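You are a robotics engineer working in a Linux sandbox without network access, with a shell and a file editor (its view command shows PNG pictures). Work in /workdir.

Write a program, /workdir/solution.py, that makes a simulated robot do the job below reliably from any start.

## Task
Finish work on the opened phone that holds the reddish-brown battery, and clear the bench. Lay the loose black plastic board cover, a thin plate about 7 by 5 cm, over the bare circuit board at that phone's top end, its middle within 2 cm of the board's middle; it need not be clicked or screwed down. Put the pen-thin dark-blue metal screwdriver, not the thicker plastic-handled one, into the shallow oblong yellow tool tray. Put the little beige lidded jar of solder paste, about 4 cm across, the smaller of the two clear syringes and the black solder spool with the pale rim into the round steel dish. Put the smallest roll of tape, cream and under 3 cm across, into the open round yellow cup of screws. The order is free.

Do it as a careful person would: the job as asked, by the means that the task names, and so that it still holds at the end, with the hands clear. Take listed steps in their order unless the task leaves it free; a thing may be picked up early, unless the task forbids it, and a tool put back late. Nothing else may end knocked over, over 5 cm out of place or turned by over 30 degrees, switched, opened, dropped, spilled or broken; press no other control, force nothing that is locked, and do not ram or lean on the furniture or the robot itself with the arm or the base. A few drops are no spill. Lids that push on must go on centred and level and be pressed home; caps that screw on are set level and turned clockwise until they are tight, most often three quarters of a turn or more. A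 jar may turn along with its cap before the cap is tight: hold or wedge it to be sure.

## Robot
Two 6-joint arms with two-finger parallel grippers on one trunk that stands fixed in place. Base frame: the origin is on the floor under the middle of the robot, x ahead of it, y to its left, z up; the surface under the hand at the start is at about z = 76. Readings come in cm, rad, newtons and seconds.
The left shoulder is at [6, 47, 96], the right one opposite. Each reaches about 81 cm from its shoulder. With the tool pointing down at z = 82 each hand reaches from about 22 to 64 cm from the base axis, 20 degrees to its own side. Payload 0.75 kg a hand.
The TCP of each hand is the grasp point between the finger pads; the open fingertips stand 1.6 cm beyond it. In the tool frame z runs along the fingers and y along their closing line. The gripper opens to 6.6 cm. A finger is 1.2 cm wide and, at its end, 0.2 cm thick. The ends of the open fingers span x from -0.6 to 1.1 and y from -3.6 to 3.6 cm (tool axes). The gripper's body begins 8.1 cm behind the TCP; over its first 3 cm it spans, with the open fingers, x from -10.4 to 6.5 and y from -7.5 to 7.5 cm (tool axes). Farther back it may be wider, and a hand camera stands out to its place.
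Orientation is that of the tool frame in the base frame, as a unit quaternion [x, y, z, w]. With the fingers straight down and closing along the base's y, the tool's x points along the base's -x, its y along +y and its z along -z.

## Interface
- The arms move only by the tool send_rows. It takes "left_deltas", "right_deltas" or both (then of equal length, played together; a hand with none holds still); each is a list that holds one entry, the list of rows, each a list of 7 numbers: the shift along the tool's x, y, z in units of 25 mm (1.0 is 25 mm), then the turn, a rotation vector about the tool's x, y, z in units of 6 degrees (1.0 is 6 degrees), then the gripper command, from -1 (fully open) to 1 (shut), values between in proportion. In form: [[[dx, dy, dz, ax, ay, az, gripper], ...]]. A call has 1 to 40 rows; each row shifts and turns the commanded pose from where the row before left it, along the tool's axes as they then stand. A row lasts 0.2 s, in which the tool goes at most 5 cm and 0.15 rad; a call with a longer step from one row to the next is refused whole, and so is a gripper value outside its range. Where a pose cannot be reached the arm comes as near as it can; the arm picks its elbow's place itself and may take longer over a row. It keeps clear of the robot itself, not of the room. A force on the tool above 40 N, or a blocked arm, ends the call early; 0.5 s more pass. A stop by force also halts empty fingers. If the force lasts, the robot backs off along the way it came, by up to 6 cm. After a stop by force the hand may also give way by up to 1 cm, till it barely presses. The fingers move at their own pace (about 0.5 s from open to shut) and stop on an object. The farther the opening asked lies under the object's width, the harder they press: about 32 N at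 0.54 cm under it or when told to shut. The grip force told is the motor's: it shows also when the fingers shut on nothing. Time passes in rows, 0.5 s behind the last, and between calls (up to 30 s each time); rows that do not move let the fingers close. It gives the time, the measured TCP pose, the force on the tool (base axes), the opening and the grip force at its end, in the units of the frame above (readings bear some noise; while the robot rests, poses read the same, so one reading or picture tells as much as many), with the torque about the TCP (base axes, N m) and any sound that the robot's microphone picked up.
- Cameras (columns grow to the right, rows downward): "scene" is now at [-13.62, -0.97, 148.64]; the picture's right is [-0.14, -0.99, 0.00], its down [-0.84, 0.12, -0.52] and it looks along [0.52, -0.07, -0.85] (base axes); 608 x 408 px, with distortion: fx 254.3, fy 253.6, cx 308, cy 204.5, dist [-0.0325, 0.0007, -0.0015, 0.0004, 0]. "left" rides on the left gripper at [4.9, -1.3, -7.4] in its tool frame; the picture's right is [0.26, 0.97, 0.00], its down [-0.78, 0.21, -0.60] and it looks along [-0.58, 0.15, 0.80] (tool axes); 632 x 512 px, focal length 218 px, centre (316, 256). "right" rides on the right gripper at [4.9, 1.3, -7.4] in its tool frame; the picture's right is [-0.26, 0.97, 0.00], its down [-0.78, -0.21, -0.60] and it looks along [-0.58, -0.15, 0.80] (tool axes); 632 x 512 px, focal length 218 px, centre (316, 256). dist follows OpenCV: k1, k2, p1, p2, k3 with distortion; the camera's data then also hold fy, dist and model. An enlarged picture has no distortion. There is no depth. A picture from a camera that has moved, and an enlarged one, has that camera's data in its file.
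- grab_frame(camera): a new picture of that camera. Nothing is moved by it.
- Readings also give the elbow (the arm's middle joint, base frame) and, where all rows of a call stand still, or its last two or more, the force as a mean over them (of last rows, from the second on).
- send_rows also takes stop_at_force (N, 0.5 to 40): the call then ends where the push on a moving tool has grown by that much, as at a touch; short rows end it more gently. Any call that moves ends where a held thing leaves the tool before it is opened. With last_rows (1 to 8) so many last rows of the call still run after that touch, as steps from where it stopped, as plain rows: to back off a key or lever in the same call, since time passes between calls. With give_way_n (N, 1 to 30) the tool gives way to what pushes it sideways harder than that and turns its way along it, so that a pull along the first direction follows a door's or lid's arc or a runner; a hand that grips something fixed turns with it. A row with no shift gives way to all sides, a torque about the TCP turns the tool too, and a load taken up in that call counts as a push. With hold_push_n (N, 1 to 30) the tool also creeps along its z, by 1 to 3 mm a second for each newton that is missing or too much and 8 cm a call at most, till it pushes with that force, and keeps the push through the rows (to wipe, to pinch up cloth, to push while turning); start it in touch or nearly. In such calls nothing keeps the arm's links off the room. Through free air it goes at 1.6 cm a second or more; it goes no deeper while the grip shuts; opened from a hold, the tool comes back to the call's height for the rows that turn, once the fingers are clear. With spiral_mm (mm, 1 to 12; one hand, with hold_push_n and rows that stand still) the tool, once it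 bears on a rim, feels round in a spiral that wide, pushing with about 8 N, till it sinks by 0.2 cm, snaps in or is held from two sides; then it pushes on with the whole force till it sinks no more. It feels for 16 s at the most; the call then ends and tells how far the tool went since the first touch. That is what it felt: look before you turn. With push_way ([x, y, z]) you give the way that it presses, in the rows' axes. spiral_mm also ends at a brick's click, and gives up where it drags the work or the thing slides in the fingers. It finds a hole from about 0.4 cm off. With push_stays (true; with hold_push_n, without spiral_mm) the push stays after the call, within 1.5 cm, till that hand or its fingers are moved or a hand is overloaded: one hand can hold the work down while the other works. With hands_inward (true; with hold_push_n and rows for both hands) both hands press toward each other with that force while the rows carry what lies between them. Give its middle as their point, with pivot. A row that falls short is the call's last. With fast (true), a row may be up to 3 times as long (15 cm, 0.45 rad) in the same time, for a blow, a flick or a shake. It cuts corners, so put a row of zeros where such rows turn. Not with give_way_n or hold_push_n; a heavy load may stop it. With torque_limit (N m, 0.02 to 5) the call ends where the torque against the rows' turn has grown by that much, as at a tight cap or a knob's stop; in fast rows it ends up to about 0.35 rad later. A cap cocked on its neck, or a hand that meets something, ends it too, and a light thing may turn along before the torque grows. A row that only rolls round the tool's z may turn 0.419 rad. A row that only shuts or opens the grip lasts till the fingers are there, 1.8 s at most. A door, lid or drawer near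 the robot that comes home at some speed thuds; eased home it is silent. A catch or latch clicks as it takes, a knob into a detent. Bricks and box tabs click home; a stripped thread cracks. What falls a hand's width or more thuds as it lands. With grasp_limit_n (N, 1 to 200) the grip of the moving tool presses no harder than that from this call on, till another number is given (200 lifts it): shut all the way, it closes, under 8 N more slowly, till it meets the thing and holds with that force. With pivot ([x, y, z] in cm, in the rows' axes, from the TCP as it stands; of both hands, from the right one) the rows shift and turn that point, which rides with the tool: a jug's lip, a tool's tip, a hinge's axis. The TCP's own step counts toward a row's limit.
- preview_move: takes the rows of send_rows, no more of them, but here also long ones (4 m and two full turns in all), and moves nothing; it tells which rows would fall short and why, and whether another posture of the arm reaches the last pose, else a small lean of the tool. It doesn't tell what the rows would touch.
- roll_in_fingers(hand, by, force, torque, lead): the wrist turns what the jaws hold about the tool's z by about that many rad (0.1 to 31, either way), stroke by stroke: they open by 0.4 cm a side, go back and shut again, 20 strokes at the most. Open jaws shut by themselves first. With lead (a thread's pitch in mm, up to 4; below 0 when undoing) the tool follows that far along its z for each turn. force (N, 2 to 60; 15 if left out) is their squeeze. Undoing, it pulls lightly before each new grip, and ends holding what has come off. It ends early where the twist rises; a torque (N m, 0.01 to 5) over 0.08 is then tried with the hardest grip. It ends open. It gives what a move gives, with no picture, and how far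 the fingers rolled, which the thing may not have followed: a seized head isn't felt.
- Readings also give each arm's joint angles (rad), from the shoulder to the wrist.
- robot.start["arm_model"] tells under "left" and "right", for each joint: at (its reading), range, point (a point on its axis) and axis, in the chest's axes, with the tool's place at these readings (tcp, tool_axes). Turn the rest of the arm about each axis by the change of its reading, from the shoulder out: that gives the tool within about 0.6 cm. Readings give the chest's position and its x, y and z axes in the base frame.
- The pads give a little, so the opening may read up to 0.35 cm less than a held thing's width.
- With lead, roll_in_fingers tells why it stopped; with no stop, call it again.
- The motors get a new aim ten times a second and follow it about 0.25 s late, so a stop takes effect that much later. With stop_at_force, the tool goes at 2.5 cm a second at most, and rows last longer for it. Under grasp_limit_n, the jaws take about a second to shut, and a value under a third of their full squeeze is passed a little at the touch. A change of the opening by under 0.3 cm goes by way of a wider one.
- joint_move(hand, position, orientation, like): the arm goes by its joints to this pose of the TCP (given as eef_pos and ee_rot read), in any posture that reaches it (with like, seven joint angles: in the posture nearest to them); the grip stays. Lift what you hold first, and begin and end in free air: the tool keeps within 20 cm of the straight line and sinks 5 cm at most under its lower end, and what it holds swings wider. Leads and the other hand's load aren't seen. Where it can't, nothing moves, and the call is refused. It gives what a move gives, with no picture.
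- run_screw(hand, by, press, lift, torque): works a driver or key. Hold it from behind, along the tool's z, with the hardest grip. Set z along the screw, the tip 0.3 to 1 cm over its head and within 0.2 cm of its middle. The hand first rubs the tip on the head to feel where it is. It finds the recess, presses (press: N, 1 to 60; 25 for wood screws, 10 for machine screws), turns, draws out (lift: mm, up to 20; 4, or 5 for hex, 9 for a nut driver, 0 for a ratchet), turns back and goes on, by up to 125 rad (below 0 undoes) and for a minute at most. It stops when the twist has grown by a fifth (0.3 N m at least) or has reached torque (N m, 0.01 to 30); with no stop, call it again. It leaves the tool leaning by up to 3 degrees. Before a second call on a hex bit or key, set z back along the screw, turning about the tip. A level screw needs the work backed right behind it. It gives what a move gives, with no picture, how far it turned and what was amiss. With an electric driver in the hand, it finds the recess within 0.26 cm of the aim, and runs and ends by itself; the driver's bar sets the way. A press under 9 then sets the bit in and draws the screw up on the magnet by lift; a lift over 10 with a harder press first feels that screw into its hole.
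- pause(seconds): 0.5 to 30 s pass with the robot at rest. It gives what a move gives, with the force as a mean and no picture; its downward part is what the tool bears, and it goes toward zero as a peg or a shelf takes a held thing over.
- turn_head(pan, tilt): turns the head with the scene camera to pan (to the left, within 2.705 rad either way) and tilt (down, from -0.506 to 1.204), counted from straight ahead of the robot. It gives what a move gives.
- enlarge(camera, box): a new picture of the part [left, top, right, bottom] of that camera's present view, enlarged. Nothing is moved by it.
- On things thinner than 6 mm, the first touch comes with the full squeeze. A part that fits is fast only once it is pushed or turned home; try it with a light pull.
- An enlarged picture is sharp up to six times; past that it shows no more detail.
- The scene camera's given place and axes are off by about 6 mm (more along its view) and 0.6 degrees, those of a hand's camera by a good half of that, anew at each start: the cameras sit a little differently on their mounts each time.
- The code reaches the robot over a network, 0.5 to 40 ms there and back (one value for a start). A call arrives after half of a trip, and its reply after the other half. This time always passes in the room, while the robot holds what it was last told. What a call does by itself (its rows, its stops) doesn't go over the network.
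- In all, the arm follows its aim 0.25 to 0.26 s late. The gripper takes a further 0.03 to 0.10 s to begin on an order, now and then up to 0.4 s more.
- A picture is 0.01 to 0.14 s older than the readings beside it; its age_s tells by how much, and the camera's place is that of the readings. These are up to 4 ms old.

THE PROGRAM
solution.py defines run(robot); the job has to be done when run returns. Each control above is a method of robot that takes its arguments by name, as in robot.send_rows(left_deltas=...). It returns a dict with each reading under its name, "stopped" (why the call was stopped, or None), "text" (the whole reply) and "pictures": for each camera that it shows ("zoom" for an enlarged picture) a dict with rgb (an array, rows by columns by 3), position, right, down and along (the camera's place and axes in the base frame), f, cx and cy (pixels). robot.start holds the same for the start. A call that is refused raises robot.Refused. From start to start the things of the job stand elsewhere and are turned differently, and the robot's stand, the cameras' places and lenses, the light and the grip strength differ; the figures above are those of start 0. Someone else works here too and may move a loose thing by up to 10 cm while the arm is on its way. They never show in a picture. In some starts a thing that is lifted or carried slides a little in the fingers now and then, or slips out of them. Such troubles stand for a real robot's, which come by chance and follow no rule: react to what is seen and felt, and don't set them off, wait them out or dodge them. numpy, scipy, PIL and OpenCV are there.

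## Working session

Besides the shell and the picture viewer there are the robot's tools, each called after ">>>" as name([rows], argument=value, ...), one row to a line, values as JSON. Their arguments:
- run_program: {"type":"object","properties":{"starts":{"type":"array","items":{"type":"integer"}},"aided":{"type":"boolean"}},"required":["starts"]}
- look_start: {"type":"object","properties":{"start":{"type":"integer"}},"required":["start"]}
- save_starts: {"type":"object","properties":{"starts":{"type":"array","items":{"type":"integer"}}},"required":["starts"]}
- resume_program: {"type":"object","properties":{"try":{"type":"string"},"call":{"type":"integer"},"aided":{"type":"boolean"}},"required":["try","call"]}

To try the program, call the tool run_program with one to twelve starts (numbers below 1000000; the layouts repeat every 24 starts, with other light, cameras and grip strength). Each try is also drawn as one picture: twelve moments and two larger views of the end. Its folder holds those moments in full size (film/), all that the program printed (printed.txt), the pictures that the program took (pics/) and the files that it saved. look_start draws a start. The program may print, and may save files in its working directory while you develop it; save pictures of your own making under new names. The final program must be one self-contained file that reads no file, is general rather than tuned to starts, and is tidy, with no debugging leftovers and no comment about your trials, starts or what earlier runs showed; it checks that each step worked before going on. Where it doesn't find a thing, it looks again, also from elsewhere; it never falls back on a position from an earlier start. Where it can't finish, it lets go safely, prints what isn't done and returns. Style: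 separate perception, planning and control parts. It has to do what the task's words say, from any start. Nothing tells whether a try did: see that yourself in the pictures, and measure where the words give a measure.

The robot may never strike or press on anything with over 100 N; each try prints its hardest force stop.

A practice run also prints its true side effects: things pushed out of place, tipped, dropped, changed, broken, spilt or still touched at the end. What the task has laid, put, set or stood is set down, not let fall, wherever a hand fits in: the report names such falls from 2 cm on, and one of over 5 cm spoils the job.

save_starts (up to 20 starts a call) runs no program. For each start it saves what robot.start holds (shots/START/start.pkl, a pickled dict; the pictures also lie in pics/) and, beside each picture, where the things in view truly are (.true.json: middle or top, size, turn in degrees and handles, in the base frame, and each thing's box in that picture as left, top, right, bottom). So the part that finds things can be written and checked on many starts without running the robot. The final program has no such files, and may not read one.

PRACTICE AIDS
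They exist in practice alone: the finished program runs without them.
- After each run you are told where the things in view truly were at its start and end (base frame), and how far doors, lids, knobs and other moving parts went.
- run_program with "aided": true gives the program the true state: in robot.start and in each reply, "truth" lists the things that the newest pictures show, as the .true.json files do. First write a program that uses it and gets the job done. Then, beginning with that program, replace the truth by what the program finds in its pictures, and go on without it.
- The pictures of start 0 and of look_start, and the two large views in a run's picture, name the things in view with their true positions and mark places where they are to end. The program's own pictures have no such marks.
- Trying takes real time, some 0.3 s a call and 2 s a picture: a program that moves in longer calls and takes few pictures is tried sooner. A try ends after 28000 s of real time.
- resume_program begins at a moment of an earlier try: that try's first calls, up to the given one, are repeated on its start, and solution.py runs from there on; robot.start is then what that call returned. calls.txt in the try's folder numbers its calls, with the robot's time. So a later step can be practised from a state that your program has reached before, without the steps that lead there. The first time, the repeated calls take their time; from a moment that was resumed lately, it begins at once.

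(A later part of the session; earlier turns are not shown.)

>>> run_program(starts=[1], aided=true)

```text
start 1: the program ran to its end; ended at 7 s after 12 calls; force stops 0; side effects: none; picture: runs/004_start1/film.png
truly, at the start (base frame, cm): board cover middle [30.0, 4.0, 76.1], turned -90.0 degrees; opened phone middle [38.8, 10.8, 76.4], turned -125.0 degrees; solder paste jar middle [26.5, 12.0, 77.4], turned -90.0 degrees; steel dish middle [28.0, -8.9, 77.8], turned -173.0 degrees; precision screwdriver middle [40.2, 0.4, 76.5], turned 68.0 degrees; tool tray middle [41.8, -8.6, 76.7], turned -90.0 degrees; small syringe middle [50.8, 0.3, 77.5], turned -88.0 degrees; solder spool middle [54.6, 0.9, 77.5], turned -90.0 degrees; small tape roll middle [36.4, 0.3, 76.5], turned -89.0 degrees; screw cup middle [41.2, 23.7, 77.7], turned -90.0 degrees; earbud middle [37.0, 29.8, 104.9], turned -92.0 degrees; neckband pod middle [33.1, 31.0, 102.9], turned 138.0 degrees; neckband pod middle [36.8, 30.0, 117.2], turned -180.0 degrees; neckband earphones middle [34.2, 30.7, 118.6]; charging cable middle [40.8, 34.0, 104.4]; lid middle [39.2, -15.7, 80.5], turned 75.0 degrees
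truly, at the end (base frame, cm): board cover middle [30.0, 4.0, 76.1], turned -90.0 degrees; opened phone middle [38.8, 10.8, 76.4], turned -125.0 degrees; solder paste jar middle [26.5, 12.0, 77.4], turned -90.0 degrees; steel dish middle [28.0, -8.9, 77.8], turned -173.0 degrees; precision screwdriver middle [40.2, 0.4, 76.5], turned 68.0 degrees; tool tray middle [41.8, -8.6, 76.7], turned -90.0 degrees; small syringe middle [50.8, 0.3, 77.5], turned -88.0 degrees; solder spool middle [54.6, 0.9, 77.5], turned -90.0 degrees; small tape roll middle [36.4, 0.3, 76.5], turned -89.0 degrees; screw cup middle [41.2, 23.7, 77.7], turned -90.0 degrees; neckband pod middle [33.1, 31.0, 102.9], turned 138.0 degrees; neckband earphones middle [34.2, 30.7, 118.6]; charging cable middle [40.8, 34.0, 104.4]; charging cable middle [47.0, 31.3, 109.8]; charging cable middle [47.1, 32.2, 107.0]; charging cable middle [47.9, 33.1, 104.8]

right_ee_rot: [-0.001, 1.0, 0.004, -0.003]
right_ft_force: [7.8, 6.1, 3.3]
right_wrist_torque: [0.12, -0.35, -0.04]
right_finger_gap: 6.6
right_gripper_force: 0.0
right_joint angles: [0.557, -0.436, 0.0, 1.934, 0.009, 1.646, 0.555]
right_elbow: [-0.14, -50.99, 125.69]
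chest position: [-0.0, -0.02, 96.0]
chest axes: [[1.0, 0.0, 0.0], [0.0, 1.0, 0.0], [0.0, 0.0, 1.0]]
head pan, tilt: [-0.002, 0.93] []
taken dict_keys(['stopped', 'text', 'taken', 'truth', 'pictures'])
3.02 times; it has an f, cx and cy of its own {'position': array([-1.297e+01, -1.000e-02,  1.493e+02]), 'right': array([-0.0014, -1.    ,  0.    ]), 'down': array([-0.8022,  0.0012, -0.5971]), 'along': array([ 0.5971, -0.0009, -0.8022]), 'f': 925.0, 'cx': 304.1, 'cy': 227.3, 'age_s': 0.03, 'rgb': (410, 608, 3)} 2.6653952598571777 None
6.07 times; it has an f, cx and cy of its own {'position': array([-1.297e+01, -1.000e-02,  1.493e+02]), 'right': array([-0.0015, -1.    ,  0.    ]), 'down': array([-0.8022,  0.0012, -0.5971]), 'along': array([ 0.5971, -0.0009, -0.8022]), 'f': 1857.1, 'cx': 303.9, 'cy': 454.5, 'age_s': 0.027, 'rgb': (410, 608, 3)} 2.5311267375946045 None
6.07 times; it has an f, cx and cy of its own {'position': array([-1.297e+01, -1.000e-02,  1.493e+02]), 'right': array([-0.0015, -1.    ,  0.    ]), 'down': array([-0.8022,  0.0012, -0.5971]), 'along': array([ 0.5971, -0.0009, -0.8022]), 'f': 1857.1, 'cx': 303.9, 'cy': 149.7, 'age_s': 0.037, 'rgb': (410, 608, 3)} 1.2617683410644531 None
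6.05 times; it has an f, cx and cy of its own {'position': array([-1.297e+01, -1.000e-02,  1.493e+02]), 'right': array([-0.0015, -1.    ,  0.    ]), 'down': array([-0.8022,  0.0012, -0.5971]), 'along': array([ 0.5971, -0.0009, -0.8022]), 'f': 1850.8, 'cx': 607.9, 'cy': 149.3, 'age_s': 0.024, 'rgb': (410, 608, 3)} 1.2160587310791016 None
6.05 times; it has an f, cx and cy of its own {'position': array([-1.297e+01, -1.000e-02,  1.493e+02]), 'right': array([-0.0015, -1.    ,  0.    ]), 'down': array([-0.8022,  0.0012, -0.5971]), 'along': array([ 0.5971, -0.0009, -0.8022]), 'f': 1850.8, 'cx': 607.9, 'cy': 454.1, 'age_s': 0.02, 'rgb': (410, 608, 3)} 1.3914945125579834 None
6.05 times; it has an f, cx and cy of its own {'position': array([-1.297e+01, -1.000e-02,  1.493e+02]), 'right': array([-0.0015, -1.    ,  0.    ]), 'down': array([-0.8022,  0.0012, -0.5971]), 'along': array([ 0.5971, -0.0009, -0.8022]), 'f': 1852.4, 'cx': -0.1, 'cy': 393.3, 'age_s': 0.04, 'rgb': (410, 608, 3)} 1.1313772201538086 None
```

```bash
cd /workdir; ls runs/004_start1 runs/004_start1/*/ ; cat runs/004_start1/calls.txt; head -40 runs/004_start1/printed.txt | cut -c1-700
```

```text
runs/004_start1:
calls.txt
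film
film.png
pics
printed.txt
solution.py

runs/004_start1/film/:
00_0s.png
01_0s.png
02_5s.png
03_5s.png
04_5s.png
05_5s.png
06_7s.png
07_7s.png
08_7s.png
09_7s.png
10_7s.png
11_7s.png

runs/004_start1/pics/:
000_left.json
000_left.png
000_right.json
000_right.png
000_scene.json
000_scene.png
007_scene.json
007_scene.png
008_zoom.json
008_zoom.png
009_zoom.json
009_zoom.png
010_zoom.json
010_zoom.png
011_zoom.json
011_zoom.png
012_zoom.json
012_zoom.png
013_zoom.json
013_zoom.png
1 1.5 s send_rows
2 3.6 s send_rows
3 4.5 s send_rows
4 5.4 s send_rows
5 6.7 s turn_head
6 6.7 s grab_frame
7 6.7 s enlarge
8 6.7 s enlarge
9 6.7 s enlarge
10 6.8 s enlarge
11 6.8 s enlarge
12 6.8 s enlarge
/workdir/runs/004_start1 ['.link', 'solution.py', 'printed.txt', 'pics']
dict_keys(['stopped', 'text', 't', 'left_eef_pos', 'left_ee_rot', 'left_ft_force', 'left_wrist_torque', 'left_finger_gap', 'left_gripper_force', 'left_joint angles', 'left_elbow', 'right_eef_pos', 'right_ee_rot', 'right_ft_force', 'right_wrist_torque', 'right_finger_gap', 'right_gripper_force', 'right_joint angles', 'right_elbow', 'chest position', 'chest axes', 'head pan, tilt', 'truth', 'pictures', 'arm_model'])
GO left [22, 22, 108] -> [22.24, 21.94, 107.84] [0.001, 1.0, 0.004, -0.003] [7.1, -9.5, 7.1] 1.5 None []
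t: 1.5
left_eef_pos: [22.24, 21.94, 107.84]
left_ee_rot: [0.001, 1.0, 0.004, -0.003]
left_ft_force: [7.1, -9.5, 7.1]
left_wrist_torque: [0.18, 0.18, -0.05]
left_finger_gap: 6.59
left_gripper_force: 0.1
left_joint angles: [0.995, -0.194, 0.0, 1.724, 0.0, 1.621, 0.993]
left_elbow: [6.17, 46.77, 126.62]
right_eef_pos: [32.38, -14.41, 100.94]
right_ee_rot: [-0.001, 1.0, -0.004, -0.003]
right_ft_force: [-2.7, -1.8, -1.6]
right_wrist_torque: [0.16, -0.03, -0.01]
right_finger_gap: 6.6
right_gripper_force: 0.0
right_joint angles: [0.89, 0.218, 0.0, 1.457, 0.002, 1.478, 0.888]
right_elbow: [13.95, -37.16, 124.04]
left joints allow a turn about the tool's z of: [4.014, -1.92]
chest position: [-0.0, -0.02, 96.0]
chest axes: [[1.0, 0.0, 0.0], [0.0, 1.0, 0.0], [0.0, 0.0, 1.0]]
head pan, tilt: [0.337, 0.911]
dict_keys(['stopped', 'text', 't', 'left_eef_pos', 'left_ee_rot', 'left_ft_force', 'left_wrist_torque', 'left_finger_gap', 'left_gripper_force', 'left_joint angles', 'left_elbow', 'right_eef_pos', 'right_ee_rot', 'right_ft_force', 'right_wrist_torque', 'right_finger_gap', 'right_gripper_force', 'right_joint angles', 'right_elbow', "left joints allow a turn about the tool's z of", 'chest position', 'chest axes', 'head pan, tilt', 'truth', 'pictures'])
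GO right [25, -35, 108] -> [25.19, -34.77, 107.98] [-0.002, 1.0, 0.004, -0.002] [8.2, 6.4, 4.4] 3.6 None []
[25.12, -34.87, 107.97] 4.5
[25.11, -34.88, 107.96] 5.4
t: 6.7
left_eef_pos: [22.13, 21.95, 107.78]
left_ee_rot: [0.001, 1.0, 0.004, -0.002]
left_ft_force: [5.4, -6.9, 3.2]
left_wrist_torque: [0.06, 0.08, -0.06]
left_finger_gap: 6.59
left_gripper_force: 0.0
left_joint angles: [0.998, -0.195, 0.0, 1.728, -0.002, 1.62, 0.997]
left_elbow: [6.17, 46.77, 126.62]
right_eef_pos: [25.09, -34.9, 107.94]
right_ee_rot: [-0.001, 1.0, 0.004, -0.003]
right_ft_force: [7.8, 6.1, 3.3]
```

View /workdir/runs/004_start1/film.png

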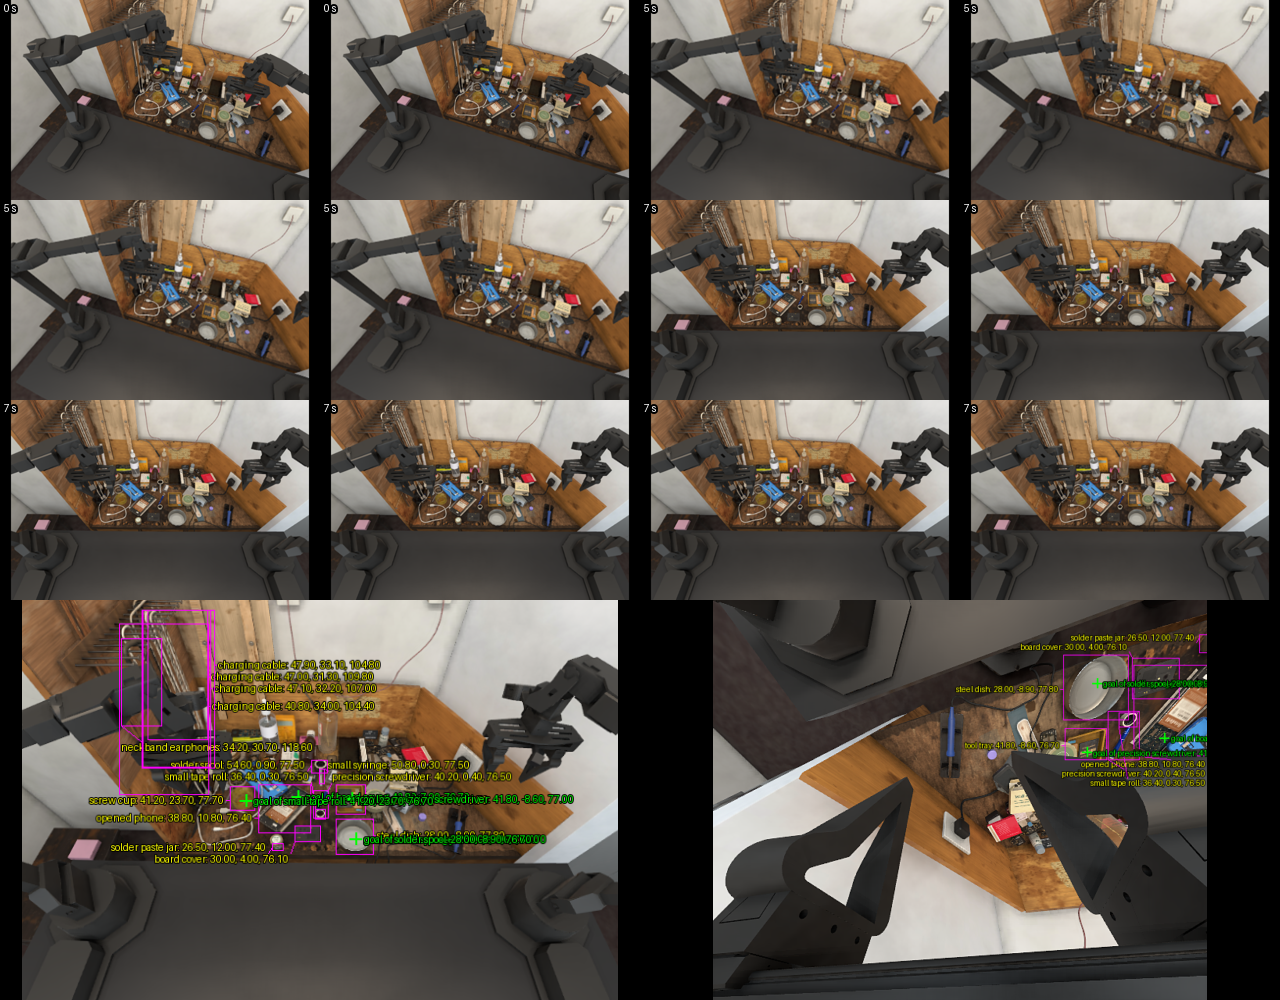

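View /workdir/runs/004_start1/pics/008_zoom.png

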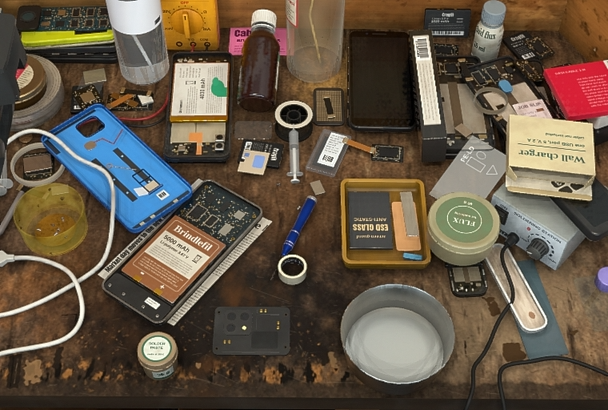

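```bash
cd /workdir; mkdir -p v; python3 -c "
import cv2,numpy as np
I=[cv2.imread(f'runs/004_start1/pics/{i:03d}_zoom.png') for i in (12,13,11,10)]
cv2.imwrite('v/a.png',np.vstack([np.hstack(I[:2]),np.hstack(I[2:])]))
I=cv2.imread('runs/004_start1/pics/009_zoom.png')
cv2.imwrite('v/b.png',cv2.resize(I[130:410,180:480],None,fx=3,fy=3,interpolation=cv2.INTER_CUBIC))
"
```

```text
(no output)
```

View /workdir/v/a.png

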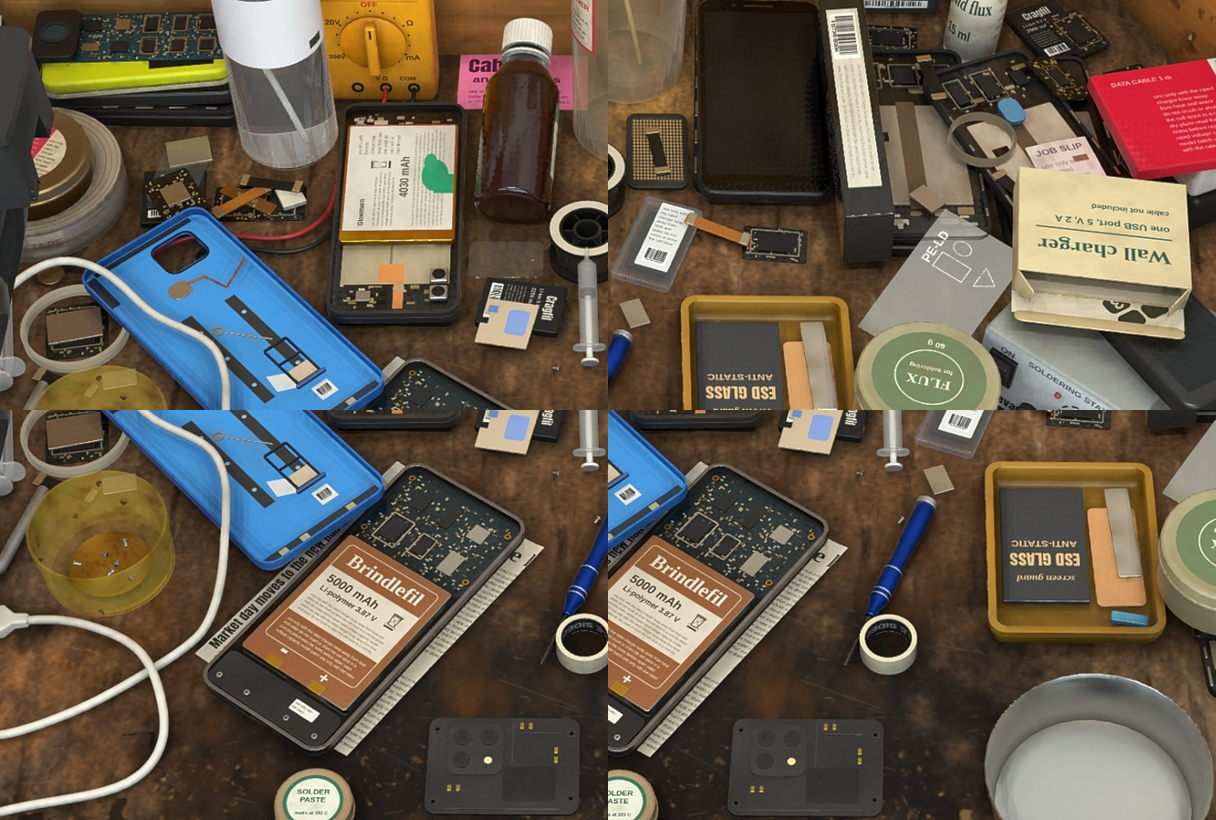

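View /workdir/v/b.png

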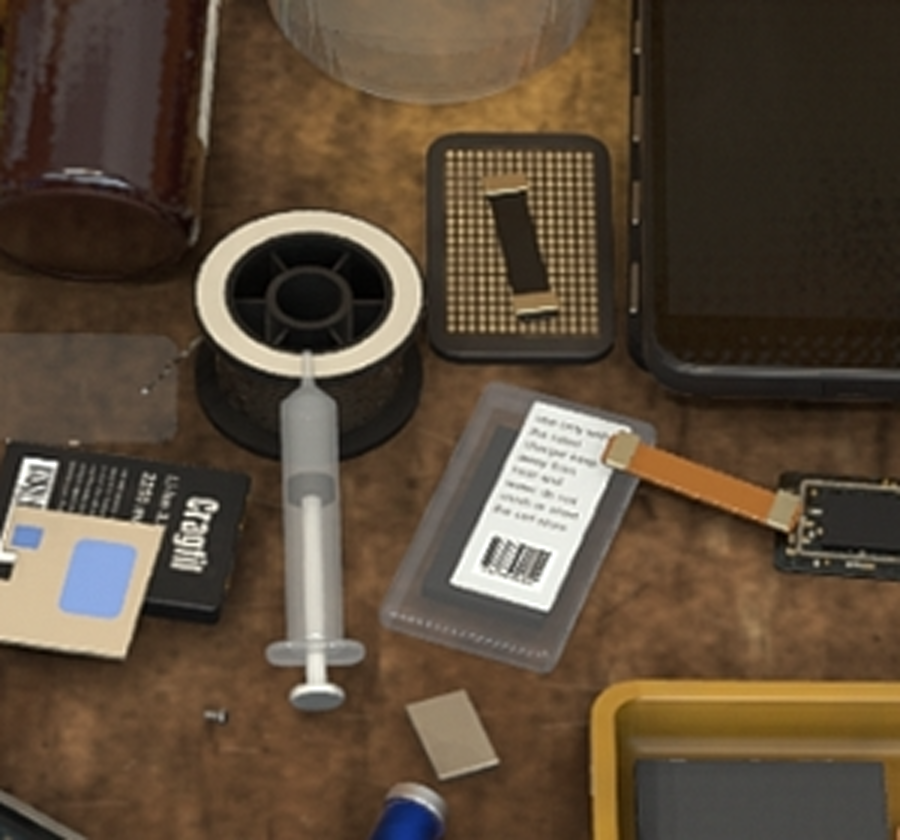

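```bash
cd /workdir; cat > dev.py <<'E'
import numpy as np, pickle, os, time, cv2
from scipy.spatial.transform import Rotation as Rot
DOWN=np.diag([-1.,1,-1])
def rz(d): return Rot.from_euler('z',d,degrees=True).as_matrix()
def ry(d): return Rot.from_euler('y',d,degrees=True).as_matrix()
def rx(d): return Rot.from_euler('x',d,degrees=True).as_matrix()
def rows_between(p0,R0,p1,R1,grip,step=3.0,astep=0.12):
    rv=Rot.from_matrix(R0.T@R1).as_rotvec()
    n=int(max(1,np.ceil(np.linalg.norm(p1-p0)/step),np.ceil(np.linalg.norm(rv)/astep)))
    rows=[];R=R0
    for i in range(n):
        d=R.T@((p1-p0)/n)
        rows.append([*(d/2.5),*(np.degrees(rv/n)/6),grip])
        R=R@Rot.from_rotvec(rv/n).as_matrix()
    return [[float(v) for v in r] for r in rows]
class D:
    def __init__(s,robot):
        s.robot=robot; s.r=robot.start; s.log=[]; s.g={'left':-1,'right':-1}
    def pose(s,h): return np.array(s.r[h+'_eef_pos']),Rot.from_quat(s.r[h+'_ee_rot']).as_matrix()
    def go(s,h,p,R=DOWN,g=None,step=3.0,**k):
        if g is not None: s.g[h]=g
        p0,R0=s.pose(h)
        s.r=r=s.robot.send_rows(**{h+'_deltas':[rows_between(p0,R0,np.array(p,float),R,s.g[h],step)]},**k)
        e=np.degrees(Rot.from_matrix(s.pose(h)[1]@R.T).as_rotvec()).round(1)
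        print('GO',h,np.round(p,2),'->',r[h+'_eef_pos'],e,r[h+'_ft_force'],r[h+'_finger_gap'],r['t'],r['stopped'])
    def shot(s,tag,cam,box=None):
        z=s.robot.grab_frame(camera=cam) if box is None else s.robot.enlarge(camera=cam,box=[int(round(b)) for b in box])
        p=z['pictures'][cam if box is None else 'zoom']
        s.log.append(dict(tag=tag,cam=cam,pic=p,r={k:v for k,v in s.r.items() if k not in('pictures',)},truth=z.get('truth')))
        return p
    def save(s): pickle.dump(s.log,open('log.pkl','wb'))
def proj(p,X):
    X=np.asarray(X,float)-p['position']; z=X@p['along']
    return np.stack([p['cx']+p['f']*(X@p['right'])/z,p['cy']+p['f']*(X@p['down'])/z],-1)
def rectify(p,o,u,v,w,h,res):
    a,b=np.meshgrid(np.arange(int(w/res))*res,np.arange(int(h/res))*res)
    X=np.asarray(o)+a[...,None]*np.asarray(u)+b[...,None]*np.asarray(v)
    q=proj(p,X).astype(np.float32)
    return cv2.remap(p['rgb'],q[...,0],q[...,1],cv2.INTER_CUBIC)
E
cat > solution.py <<'E'
import sys; sys.path.insert(0,'/workdir')
from dev import *
def run(robot):
    d=D(robot)
    d.go('left',[20,26,108]); d.go('right',[25,-35,108])
    d.r=robot.turn_head(pan=0.0,tilt=0.93)
    sc=d.shot('scene','scene')
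    for j in range(3):
        for i in range(3):
            d.shot('tile','scene',[170+i*92,135+j*58,170+i*92+101,135+j*58+68])
    def around(tag,X,w=130):
        c=proj(sc,X); d.shot(tag,'scene',[c[0]-w/2,c[1]-w/3,c[0]+w/2,c[1]+w/3])
    # hand shape
    Rf=ry(-53)@DOWN
    for tag,R in (('face',ry(-53)@DOWN),('side',ry(-53)@DOWN@rz(-90))):
        d.go('right',[42,-12,108],R)
        p,R=d.pose('right'); around(tag,p-7*R[:,2],220); around(tag+'2',p-3*R[:,2],110)
    d.go('right',[34,-8,100])
    for z in (100,92,86,83):
        d.go('right',[36,-2,z]); d.shot('hand','right'); d.shot('handz','right',[158,60,474,316])
    d.go('right',[36,-2,86]); d.shot('hand','right'); d.shot('handz','right',[158,60,474,316])
    d.go('right',[30,3,86]); d.shot('hand','right'); d.shot('handz','right',[158,60,474,316])
    d.go('right',[30,3,86],rz(45)@DOWN); d.shot('hand','right'); d.shot('handz','right',[158,60,474,316])
    d.go('right',[30,3,86],rz(90)@DOWN); d.shot('hand','right'); d.shot('handz','right',[158,60,474,316])
    d.go('right',[30,3,86],rz(90)@DOWN,g=0); d.shot('hand','right'); d.shot('handz','right',[158,60,474,316])
    d.go('right',[30,3,86],rz(90)@DOWN,g=1); d.shot('hand','right'); d.shot('handz','right',[158,60,474,316])
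    d.go('right',[30,-5,96],DOWN,g=-1)
    d.go('right',[25,-35,108])
    d.go('left',[28,12,100])
    for z in (92,86,83):
        d.go('left',[32,6,z]); d.shot('hand','left'); d.shot('handz','left',[158,60,474,316])
    d.go('left',[32,6,86],rz(-45)@DOWN); d.shot('hand','left'); d.shot('handz','left',[158,60,474,316])
    d.go('left',[36,0,86],rz(-45)@DOWN); d.shot('hand','left'); d.shot('handz','left',[158,60,474,316])
    d.save()
E
```

```text
(no output)
```

>>> run_program(starts=[1,6], aided=true)

```text
start 1: the program ran to its end; ended at 41 s after 68 calls; force stops 0; side effects: none; picture: runs/005_start1/film.png
truly, at the start (base frame, cm): board cover middle [30.0, 4.0, 76.1], turned -90.0 degrees; opened phone middle [38.8, 10.8, 76.4], turned -125.0 degrees; solder paste jar middle [26.5, 12.0, 77.4], turned -90.0 degrees; steel dish middle [28.0, -8.9, 77.8], turned -173.0 degrees; precision screwdriver middle [40.2, 0.4, 76.5], turned 68.0 degrees; tool tray middle [41.8, -8.6, 76.7], turned -90.0 degrees; small syringe middle [50.8, 0.3, 77.5], turned -88.0 degrees; solder spool middle [54.6, 0.9, 77.5], turned -90.0 degrees; small tape roll middle [36.4, 0.3, 76.5], turned -89.0 degrees; screw cup middle [41.2, 23.7, 77.7], turned -90.0 degrees; earbud middle [37.0, 29.8, 104.9], turned -92.0 degrees; neckband pod middle [33.1, 31.0, 102.9], turned 138.0 degrees; neckband pod middle [36.8, 30.0, 117.2], turned -180.0 degrees; neckband earphones middle [34.2, 30.7, 118.6]; charging cable middle [40.8, 34.0, 104.4]; lid middle [39.2, -15.7, 80.5], turned 75.0 degrees
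truly, at the end (base frame, cm): board cover middle [30.0, 4.0, 76.1], turned -90.0 degrees; opened phone middle [38.8, 10.8, 76.4], turned -125.0 degrees; solder paste jar middle [26.5, 12.0, 77.4], turned -90.0 degrees; steel dish middle [28.0, -8.9, 77.8], turned -173.0 degrees; precision screwdriver middle [40.2, 0.4, 76.5], turned 68.0 degrees; tool tray middle [41.8, -8.6, 76.7], turned -90.0 degrees; small syringe middle [50.8, 0.3, 77.5], turned -88.0 degrees; solder spool middle [54.6, 0.9, 77.5], turned -90.0 degrees; small tape roll middle [36.4, 0.3, 76.5], turned -89.0 degrees; screw cup middle [41.2, 23.7, 77.7], turned -90.0 degrees; screen guard pack middle [42.4, -7.3, 76.5], turned 90.0 degrees; plastic clip middle [38.0, -11.2, 76.5], turned -10.0 degrees; small shield can middle [46.8, -2.1, 76.1], turned -70.0 degrees; pry card middle [41.8, -10.8, 76.5], turned -88.0 degrees; folded newspaper middle [39.1, 10.5, 76.0]; lid middle [39.2, -15.7, 80.5], turned 75.0 degrees
GO left [ 20  26 108] -> [20.23, 25.85, 107.99] [ 0.2  0.1 -0.2] [6.1, -7.6, 7.5] 6.59 1.6 None
GO right [ 25 -35 108] -> [25.17, -34.74, 107.99] [ 0.3 -0.1  0.2] [8.1, 6.4, 4.9] 6.6 3.7 None
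GO right [ 42 -12 108] -> [41.61, -12.67, 108.17] [-0.1  0.2 -0.2] [-5.9, -10.7, -2.2] 6.6 7.7 None
GO right [ 42 -12 108] -> [42.14, -11.8, 108.11] [ 0.2 -0.5 -0.4] [-4.6, -7.7, -1.0] 6.6 11.1 None
GO right [ 34  -8 100] -> [34.0, -7.62, 99.49] [-0.9  0.1  1.3] [7.3, 12.0, 5.5] 6.6 14.6 None
GO right [ 36  -2 100] -> [36.19, -2.37, 100.59] [ 0.6 -0.1 -0.6] [-13.3, -21.1, -7.9] 6.6 15.6 None
GO right [36 -2 92] -> [36.03, -1.95, 91.68] [-0.2  0.5 -0.5] [7.2, 9.9, 3.8] 6.6 16.7 None
GO right [36 -2 86] -> [36.14, -1.83, 86.69] [ 0.5 -0.6 -0.1] [2.2, 2.4, 5.8] 6.6 17.7 None
GO right [36 -2 83] -> [35.99, -1.97, 83.12] [ 0.1 -0.3  0.3] [2.8, 2.4, 4.8] 6.6 18.7 None
GO right [36 -2 86] -> [35.64, -2.4, 83.76] [-1.6  1.1  0.2] [-3.0, -4.9, -5.3] 6.6 19.4 None
GO right [30  3 86] -> [30.27, 3.25, 87.77] [ 1.4 -0.6 -0.3] [-9.7, -20.9, -2.7] 6.6 20.6 None
GO right [30  3 86] -> [30.09, 3.16, 86.35] [ 0.3 -0.4 -0.2] [-2.7, -4.8, 3.4] 6.6 22.6 None
GO right [30  3 86] -> [29.9, 2.94, 85.79] [-0.4  0.1  0.2] [-9.0, -18.2, -0.3] 6.6 24.6 None
GO right [30  3 86] -> [29.9, 2.94, 85.79] [-0.4  0.1  0.3] [-5.6, -11.9, -0.7] 3.32 25.4 None
GO right [30  3 86] -> [29.92, 3.04, 85.76] [-0.2  0.   0.2] [-6.4, -12.7, -1.1] 0.0 26.6 None
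GO right [30 -5 96] -> [30.1, -4.87, 94.75] [-0.6  0.7  0.3] [9.4, 18.3, -0.6] 6.58 30.0 None
GO right [ 25 -35 108] -> [24.64, -35.22, 108.6] [ 1.4 -0.3 -0.6] [7.1, 6.4, 4.1] 6.58 33.0 None
GO left [ 28  12 100] -> [28.02, 12.46, 100.3] [0.1 0.  0.3] [-6.7, 12.7, -4.4] 6.59 34.7 None
GO left [32  6 92] -> [31.97, 5.9, 92.11] [0.2 0.1 0.1] [-9.4, 15.4, -1.2] 6.59 36.0 None
GO left [32  6 86] -> [32.27, 5.42, 86.47] [-0.5 -0.3  0. ] [3.0, -3.9, 5.2] 6.59 37.2 None
GO left [32  6 83] -> [31.98, 5.88, 82.99] [-0.5 -0.3 -0.1] [2.4, -2.7, 5.1] 6.59 38.2 None
GO left [32  6 86] -> [31.51, 6.69, 83.66] [2.3 1.5 0.2] [-1.7, 1.0, -8.3] 6.59 40.1 None
GO left [36  0 86] -> [36.12, -0.32, 88.01] [-1.7 -1.   0.1] [-12.6, 20.2, -2.4] 6.59 41.3 None

start 6: the program ran to its end; ended at 42 s after 68 calls; force stops 0; side effects: none; picture: runs/005_start6/film.png
truly, at the start (base frame, cm): board cover middle [30.0, 4.0, 76.1], turned -90.0 degrees; opened phone middle [38.8, 10.8, 76.4], turned -125.0 degrees; solder paste jar middle [26.5, 12.0, 77.4], turned -90.0 degrees; steel dish middle [28.3, -5.7, 77.8], turned -5.0 degrees; precision screwdriver middle [40.2, 0.4, 76.5], turned 68.0 degrees; tool tray middle [41.8, -8.6, 76.7], turned -90.0 degrees; small syringe middle [50.8, 0.3, 77.5], turned -88.0 degrees; solder spool middle [54.6, 0.9, 77.5], turned -90.0 degrees; small tape roll middle [36.4, 0.3, 76.5], turned -89.0 degrees; screw cup middle [41.2, 23.7, 77.7], turned -90.0 degrees; neckband pod middle [33.1, 31.0, 102.9], turned 138.0 degrees; neckband pod middle [36.8, 30.0, 117.2], turned -180.0 degrees; neckband earphones middle [34.2, 30.7, 118.6]; charging cable middle [40.8, 34.0, 104.4]; lid middle [39.2, -15.7, 80.5], turned 75.0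 degrees; flux tub middle [39.2, -15.7, 79.4], turned 75.0 degrees
truly, at the end (base frame, cm): board cover middle [30.0, 4.0, 76.1], turned -90.0 degrees; opened phone middle [38.8, 10.8, 76.4], turned -125.0 degrees; solder paste jar middle [26.5, 12.0, 77.4], turned -90.0 degrees; steel dish middle [28.3, -5.7, 77.8], turned -5.0 degrees; precision screwdriver middle [40.2, 0.4, 76.5], turned 68.0 degrees; tool tray middle [41.8, -8.6, 76.7], turned -90.0 degrees; small syringe middle [50.8, 0.3, 77.5], turned -88.0 degrees; solder spool middle [54.6, 0.9, 77.5], turned -90.0 degrees; small tape roll middle [36.4, 0.3, 76.5], turned -89.0 degrees; screw cup middle [41.2, 23.7, 77.7], turned -90.0 degrees; screen guard pack middle [42.4, -7.3, 76.5], turned 90.0 degrees; folded newspaper middle [39.1, 10.5, 76.0]; small shield can middle [46.8, -2.1, 76.1], turned -70.0 degrees; 5000 mAh phone battery middle [37.5, 11.7, 76.7], turned -125.0 degrees; plastic clip middle [38.0, -11.2, 76.5], turned -10.0 degrees; pry card middle [41.8, -10.8, 76.5], turned -88.0 degrees
GO left [ 20  26 108] -> [20.3, 25.61, 107.83] [0.1 0.2 0. ] [8.4, -8.3, 4.4] 6.62 1.6 None
GO right [ 25 -35 108] -> [25.26, -34.72, 107.81] [0.3 0.3 0.2] [8.8, 7.3, 4.8] 6.56 4.1 None
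GO right [ 42 -12 108] -> [41.74, -12.78, 108.43] [-0.1  0.1 -0.6] [-7.1, -12.4, -2.9] 6.56 8.0 None
GO right [ 42 -12 108] -> [41.93, -11.76, 108.16] [ 0.3 -0.3 -0. ] [-7.3, -13.8, -4.7] 6.56 11.3 None
GO right [ 34  -8 100] -> [34.16, -7.71, 99.64] [-0.8 -0.5  1. ] [6.4, 9.3, 5.5] 6.56 14.9 None
GO right [ 36  -2 100] -> [36.16, -2.46, 100.43] [ 0.5  0.  -0.3] [-13.8, -22.5, -8.1] 6.56 16.0 None
GO right [36 -2 92] -> [36.06, -1.82, 91.87] [ 0.2  0.2 -0.3] [5.8, 5.8, 4.6] 6.56 17.2 None
GO right [36 -2 86] -> [36.01, -1.83, 86.57] [ 0.3 -0.1 -0.1] [2.6, 2.6, 5.0] 6.56 18.2 None
GO right [36 -2 83] -> [36.0, -2.07, 83.0] [ 0.1 -0.3 -0.1] [2.4, 2.6, 6.0] 6.56 19.2 None
GO right [36 -2 86] -> [35.77, -2.35, 84.29] [-1.7  0.9  0.2] [-6.5, -9.6, -4.6] 6.56 20.1 None
GO right [30  3 86] -> [30.27, 3.15, 87.35] [ 1.1 -0.6  0.1] [-10.5, -23.5, -0.9] 6.56 21.3 None
GO right [30  3 86] -> [29.99, 3.16, 86.14] [ 0.1 -0.2 -0.7] [-6.6, -15.8, 0.4] 6.56 23.3 None
GO right [30  3 86] -> [29.82, 3.03, 85.69] [-0.2  0.2  0.5] [-0.5, -1.2, 2.7] 6.56 25.4 None
GO right [30  3 86] -> [29.83, 2.99, 85.68] [-0.3  0.2  0.4] [-5.8, -9.6, -2.0] 3.3 26.1 None
GO right [30  3 86] -> [29.93, 2.93, 85.7] [-0.4  0.1  0.2] [-2.8, -4.9, -1.1] 0.0 27.4 None
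GO right [30 -5 96] -> [30.15, -4.79, 94.96] [-0.5  0.6  0.1] [11.2, 19.3, -0.8] 6.61 30.8 None
GO right [ 25 -35 108] -> [24.72, -35.28, 108.49] [ 1.5 -0.5 -0.6] [9.4, 6.7, 4.8] 6.61 33.7 None
GO left [ 28  12 100] -> [27.91, 12.5, 100.53] [-0.3 -0.3  0. ] [-6.1, 11.2, -2.7] 6.62 35.5 None
GO left [32  6 92] -> [32.18, 5.87, 91.94] [0.5 0.2 0.2] [-8.0, 12.6, -0.7] 6.62 36.9 None
GO left [32  6 86] -> [32.27, 5.61, 86.43] [-0.8 -0.5  0.2] [2.2, -1.4, 5.4] 6.62 37.8 None
GO left [32  6 83] -> [32.02, 5.89, 83.05] [ 0.1 -0.1 -0.1] [2.0, -0.8, 5.7] 6.62 38.8 None
GO left [32  6 86] -> [31.43, 6.64, 83.56] [2.1 1.4 0.1] [-0.8, -0.8, -8.5] 6.62 40.8 None
GO left [36  0 86] -> [35.98, -0.27, 88.16] [-1.7 -0.9 -0.1] [-12.8, 17.5, -0.5] 6.62 42.0 None
```

```bash
cd /workdir; python3 -c "
from dev import *
L=pickle.load(open('runs/005_start1/log.pkl','rb'))
ims=[]
for e in L:
    if e['tag'] in('face','side'):
        p=np.array(e['r']['right_eef_pos']);R=Rot.from_quat(e['r']['right_ee_rot']).as_matrix()
        u=R[:,1] if e['tag']=='face' else R[:,0]
        res=0.045
        im=rectify(e['pic'],p-13*u-22*R[:,2],u,R[:,2],26,26,res)
        im=np.clip((im/255.)**0.5*255,0,255).astype(np.uint8)
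        for k in range(-12,13,2):
            x=int((k+13)/res); cv2.line(im,(x,0),(x,8),(255,0,0)); cv2.putText(im,str(k),(x-8,22),0,0.4,(255,0,0))
            for z in range(-20,4,2): cv2.circle(im,(x,int((z+22)/res)),1,(255,255,0),-1)
        for z in range(-20,4,2): cv2.putText(im,str(z),(0,int((z+22)/res)+4),0,0.4,(255,0,0))
        ims.append(im)
cv2.imwrite('v/a.png',np.hstack(ims)[...,::-1])
H=[e for e in L if e['tag']=='hand']
cv2.imwrite('v/b.png',np.vstack([np.hstack([H[i]['pic']['rgb'] for i in r]) for r in ((2,3),(8,9))])[...,::-1])
"
```

```text
(no output)
```

View /workdir/v/a.png

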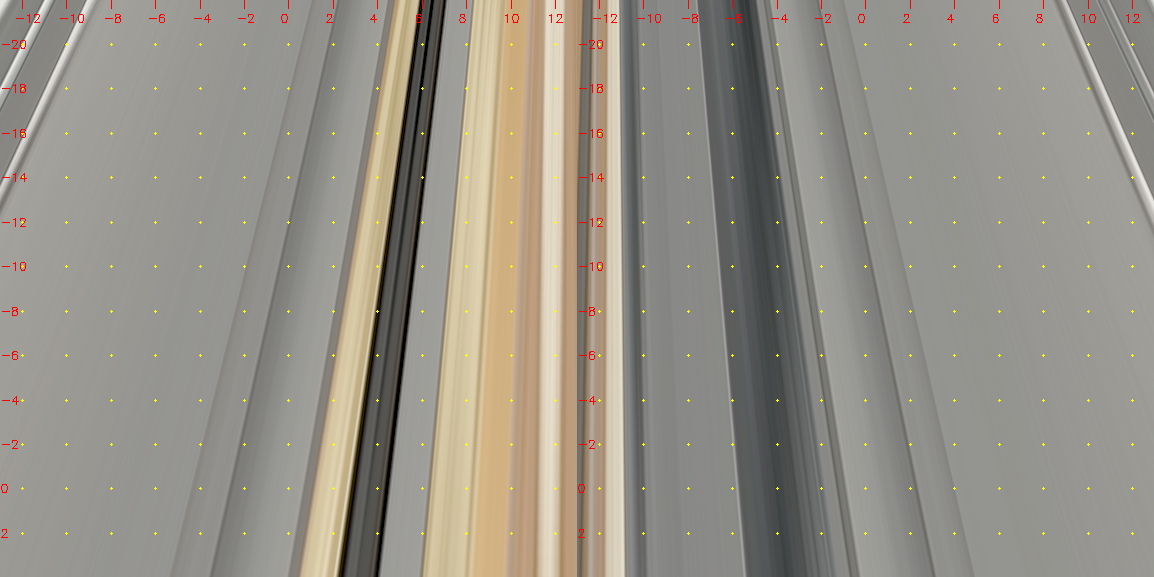

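View /workdir/v/b.png

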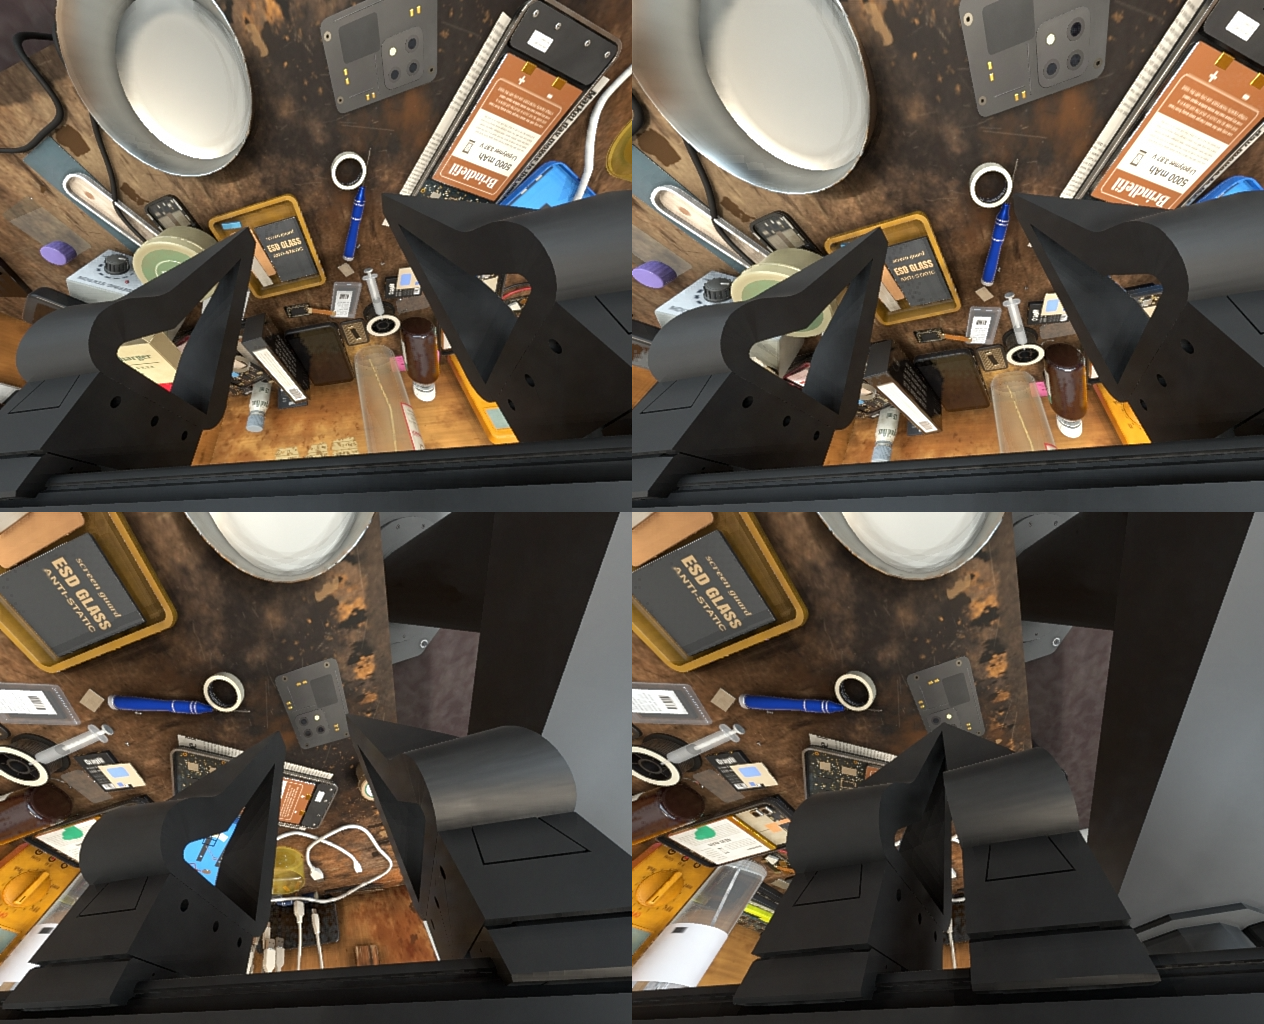

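```bash
cd /workdir; python3 - <<'E'
s=open('dev.py').read()
s=s.replace("s.g={'left':-1,'right':-1}","s.g={'left':-1,'right':-1}; s.cmd={h:s.pose(h) for h in s.g}")
s=s.replace("p0,R0=s.pose(h)\n","p0,R0=s.cmd[h]; s.cmd[h]=(np.array(p,float),R)\n")
s=s.replace("    def shot(","""    def hold(s,h,n=1):
        s.r=r=s.robot.send_rows(**{h+'_deltas':[[[0,0,0,0,0,0,s.g[h]]]*n]}); s.rep(h,'hold%d'%n)
    def rep(s,h,tag):
        r=s.r; p,R=s.cmd[h]
        print('  ',tag,(s.pose(h)[0]-p).round(2),np.degrees(Rot.from_matrix(s.pose(h)[1]@R.T).as_rotvec()).round(1),r[h+'_ft_force'],r['t'],r[h+'_joint angles'])
    def shot(""")
open('dev.py','w').write(s)
E
cat > solution.py <<'E'
import sys; sys.path.insert(0,'/workdir')
from dev import *
def run(robot):
    d=D(robot)
    d.go('left',[20,26,108]); d.go('right',[25,-25,108])
    d.r=robot.turn_head(pan=0.0,tilt=0.93)
    sc=d.shot('scene','scene')
    def around(tag,X,w=130):
        c=proj(sc,X); d.shot(tag,'scene',[c[0]-w/2,c[1]-w/3,c[0]+w/2,c[1]+w/3])
    for tag,R in (('face',ry(25)@DOWN),('side',ry(25)@DOWN@rz(-90))):
        d.go('right',[28,-3,98],R); d.hold('right',3)
        p,R=d.pose('right'); around(tag,p-8*R[:,2],240); around(tag+'2',p-3*R[:,2],110)
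    d.go('right',[36,-2,92])
    def watch():
        for n in (1,1,5): d.hold('right',n)
        d.r=robot.pause(seconds=5); d.rep('right','pause5')
    watch()
    d.go('right',[36,-2,84]); watch()
    d.go('right',[36,-2,87]); watch()
    d.go('right',[36,-2,86]); watch()
    d.go('right',[36.5,-2,86]); watch()
    d.go('right',[36.5,-1.5,86]); watch()
    d.go('right',[36.5,-2.5,86]); watch()
    d.go('right',[36.5,-2.5,89],step=0.3); watch()
    d.go('right',[32,-1,86],step=0.3); watch()
    d.go('right',[32,-1,80],step=0.5,g=1); watch()
    d.go('right',[33,-2,80],step=0.5,g=1); watch()
    for z in np.arange(79,75.9,-0.3):
        d.go('right',[33,-2,z],step=0.3)
    print(d.r['text'])
    watch()
    d.go('right',[33,-2,80]); watch()
    d.go('right',[33,-2,75],step=0.3,stop_at_force=5); print(d.r['text']); watch()
    d.save()
E
```

```text
(no output)
```

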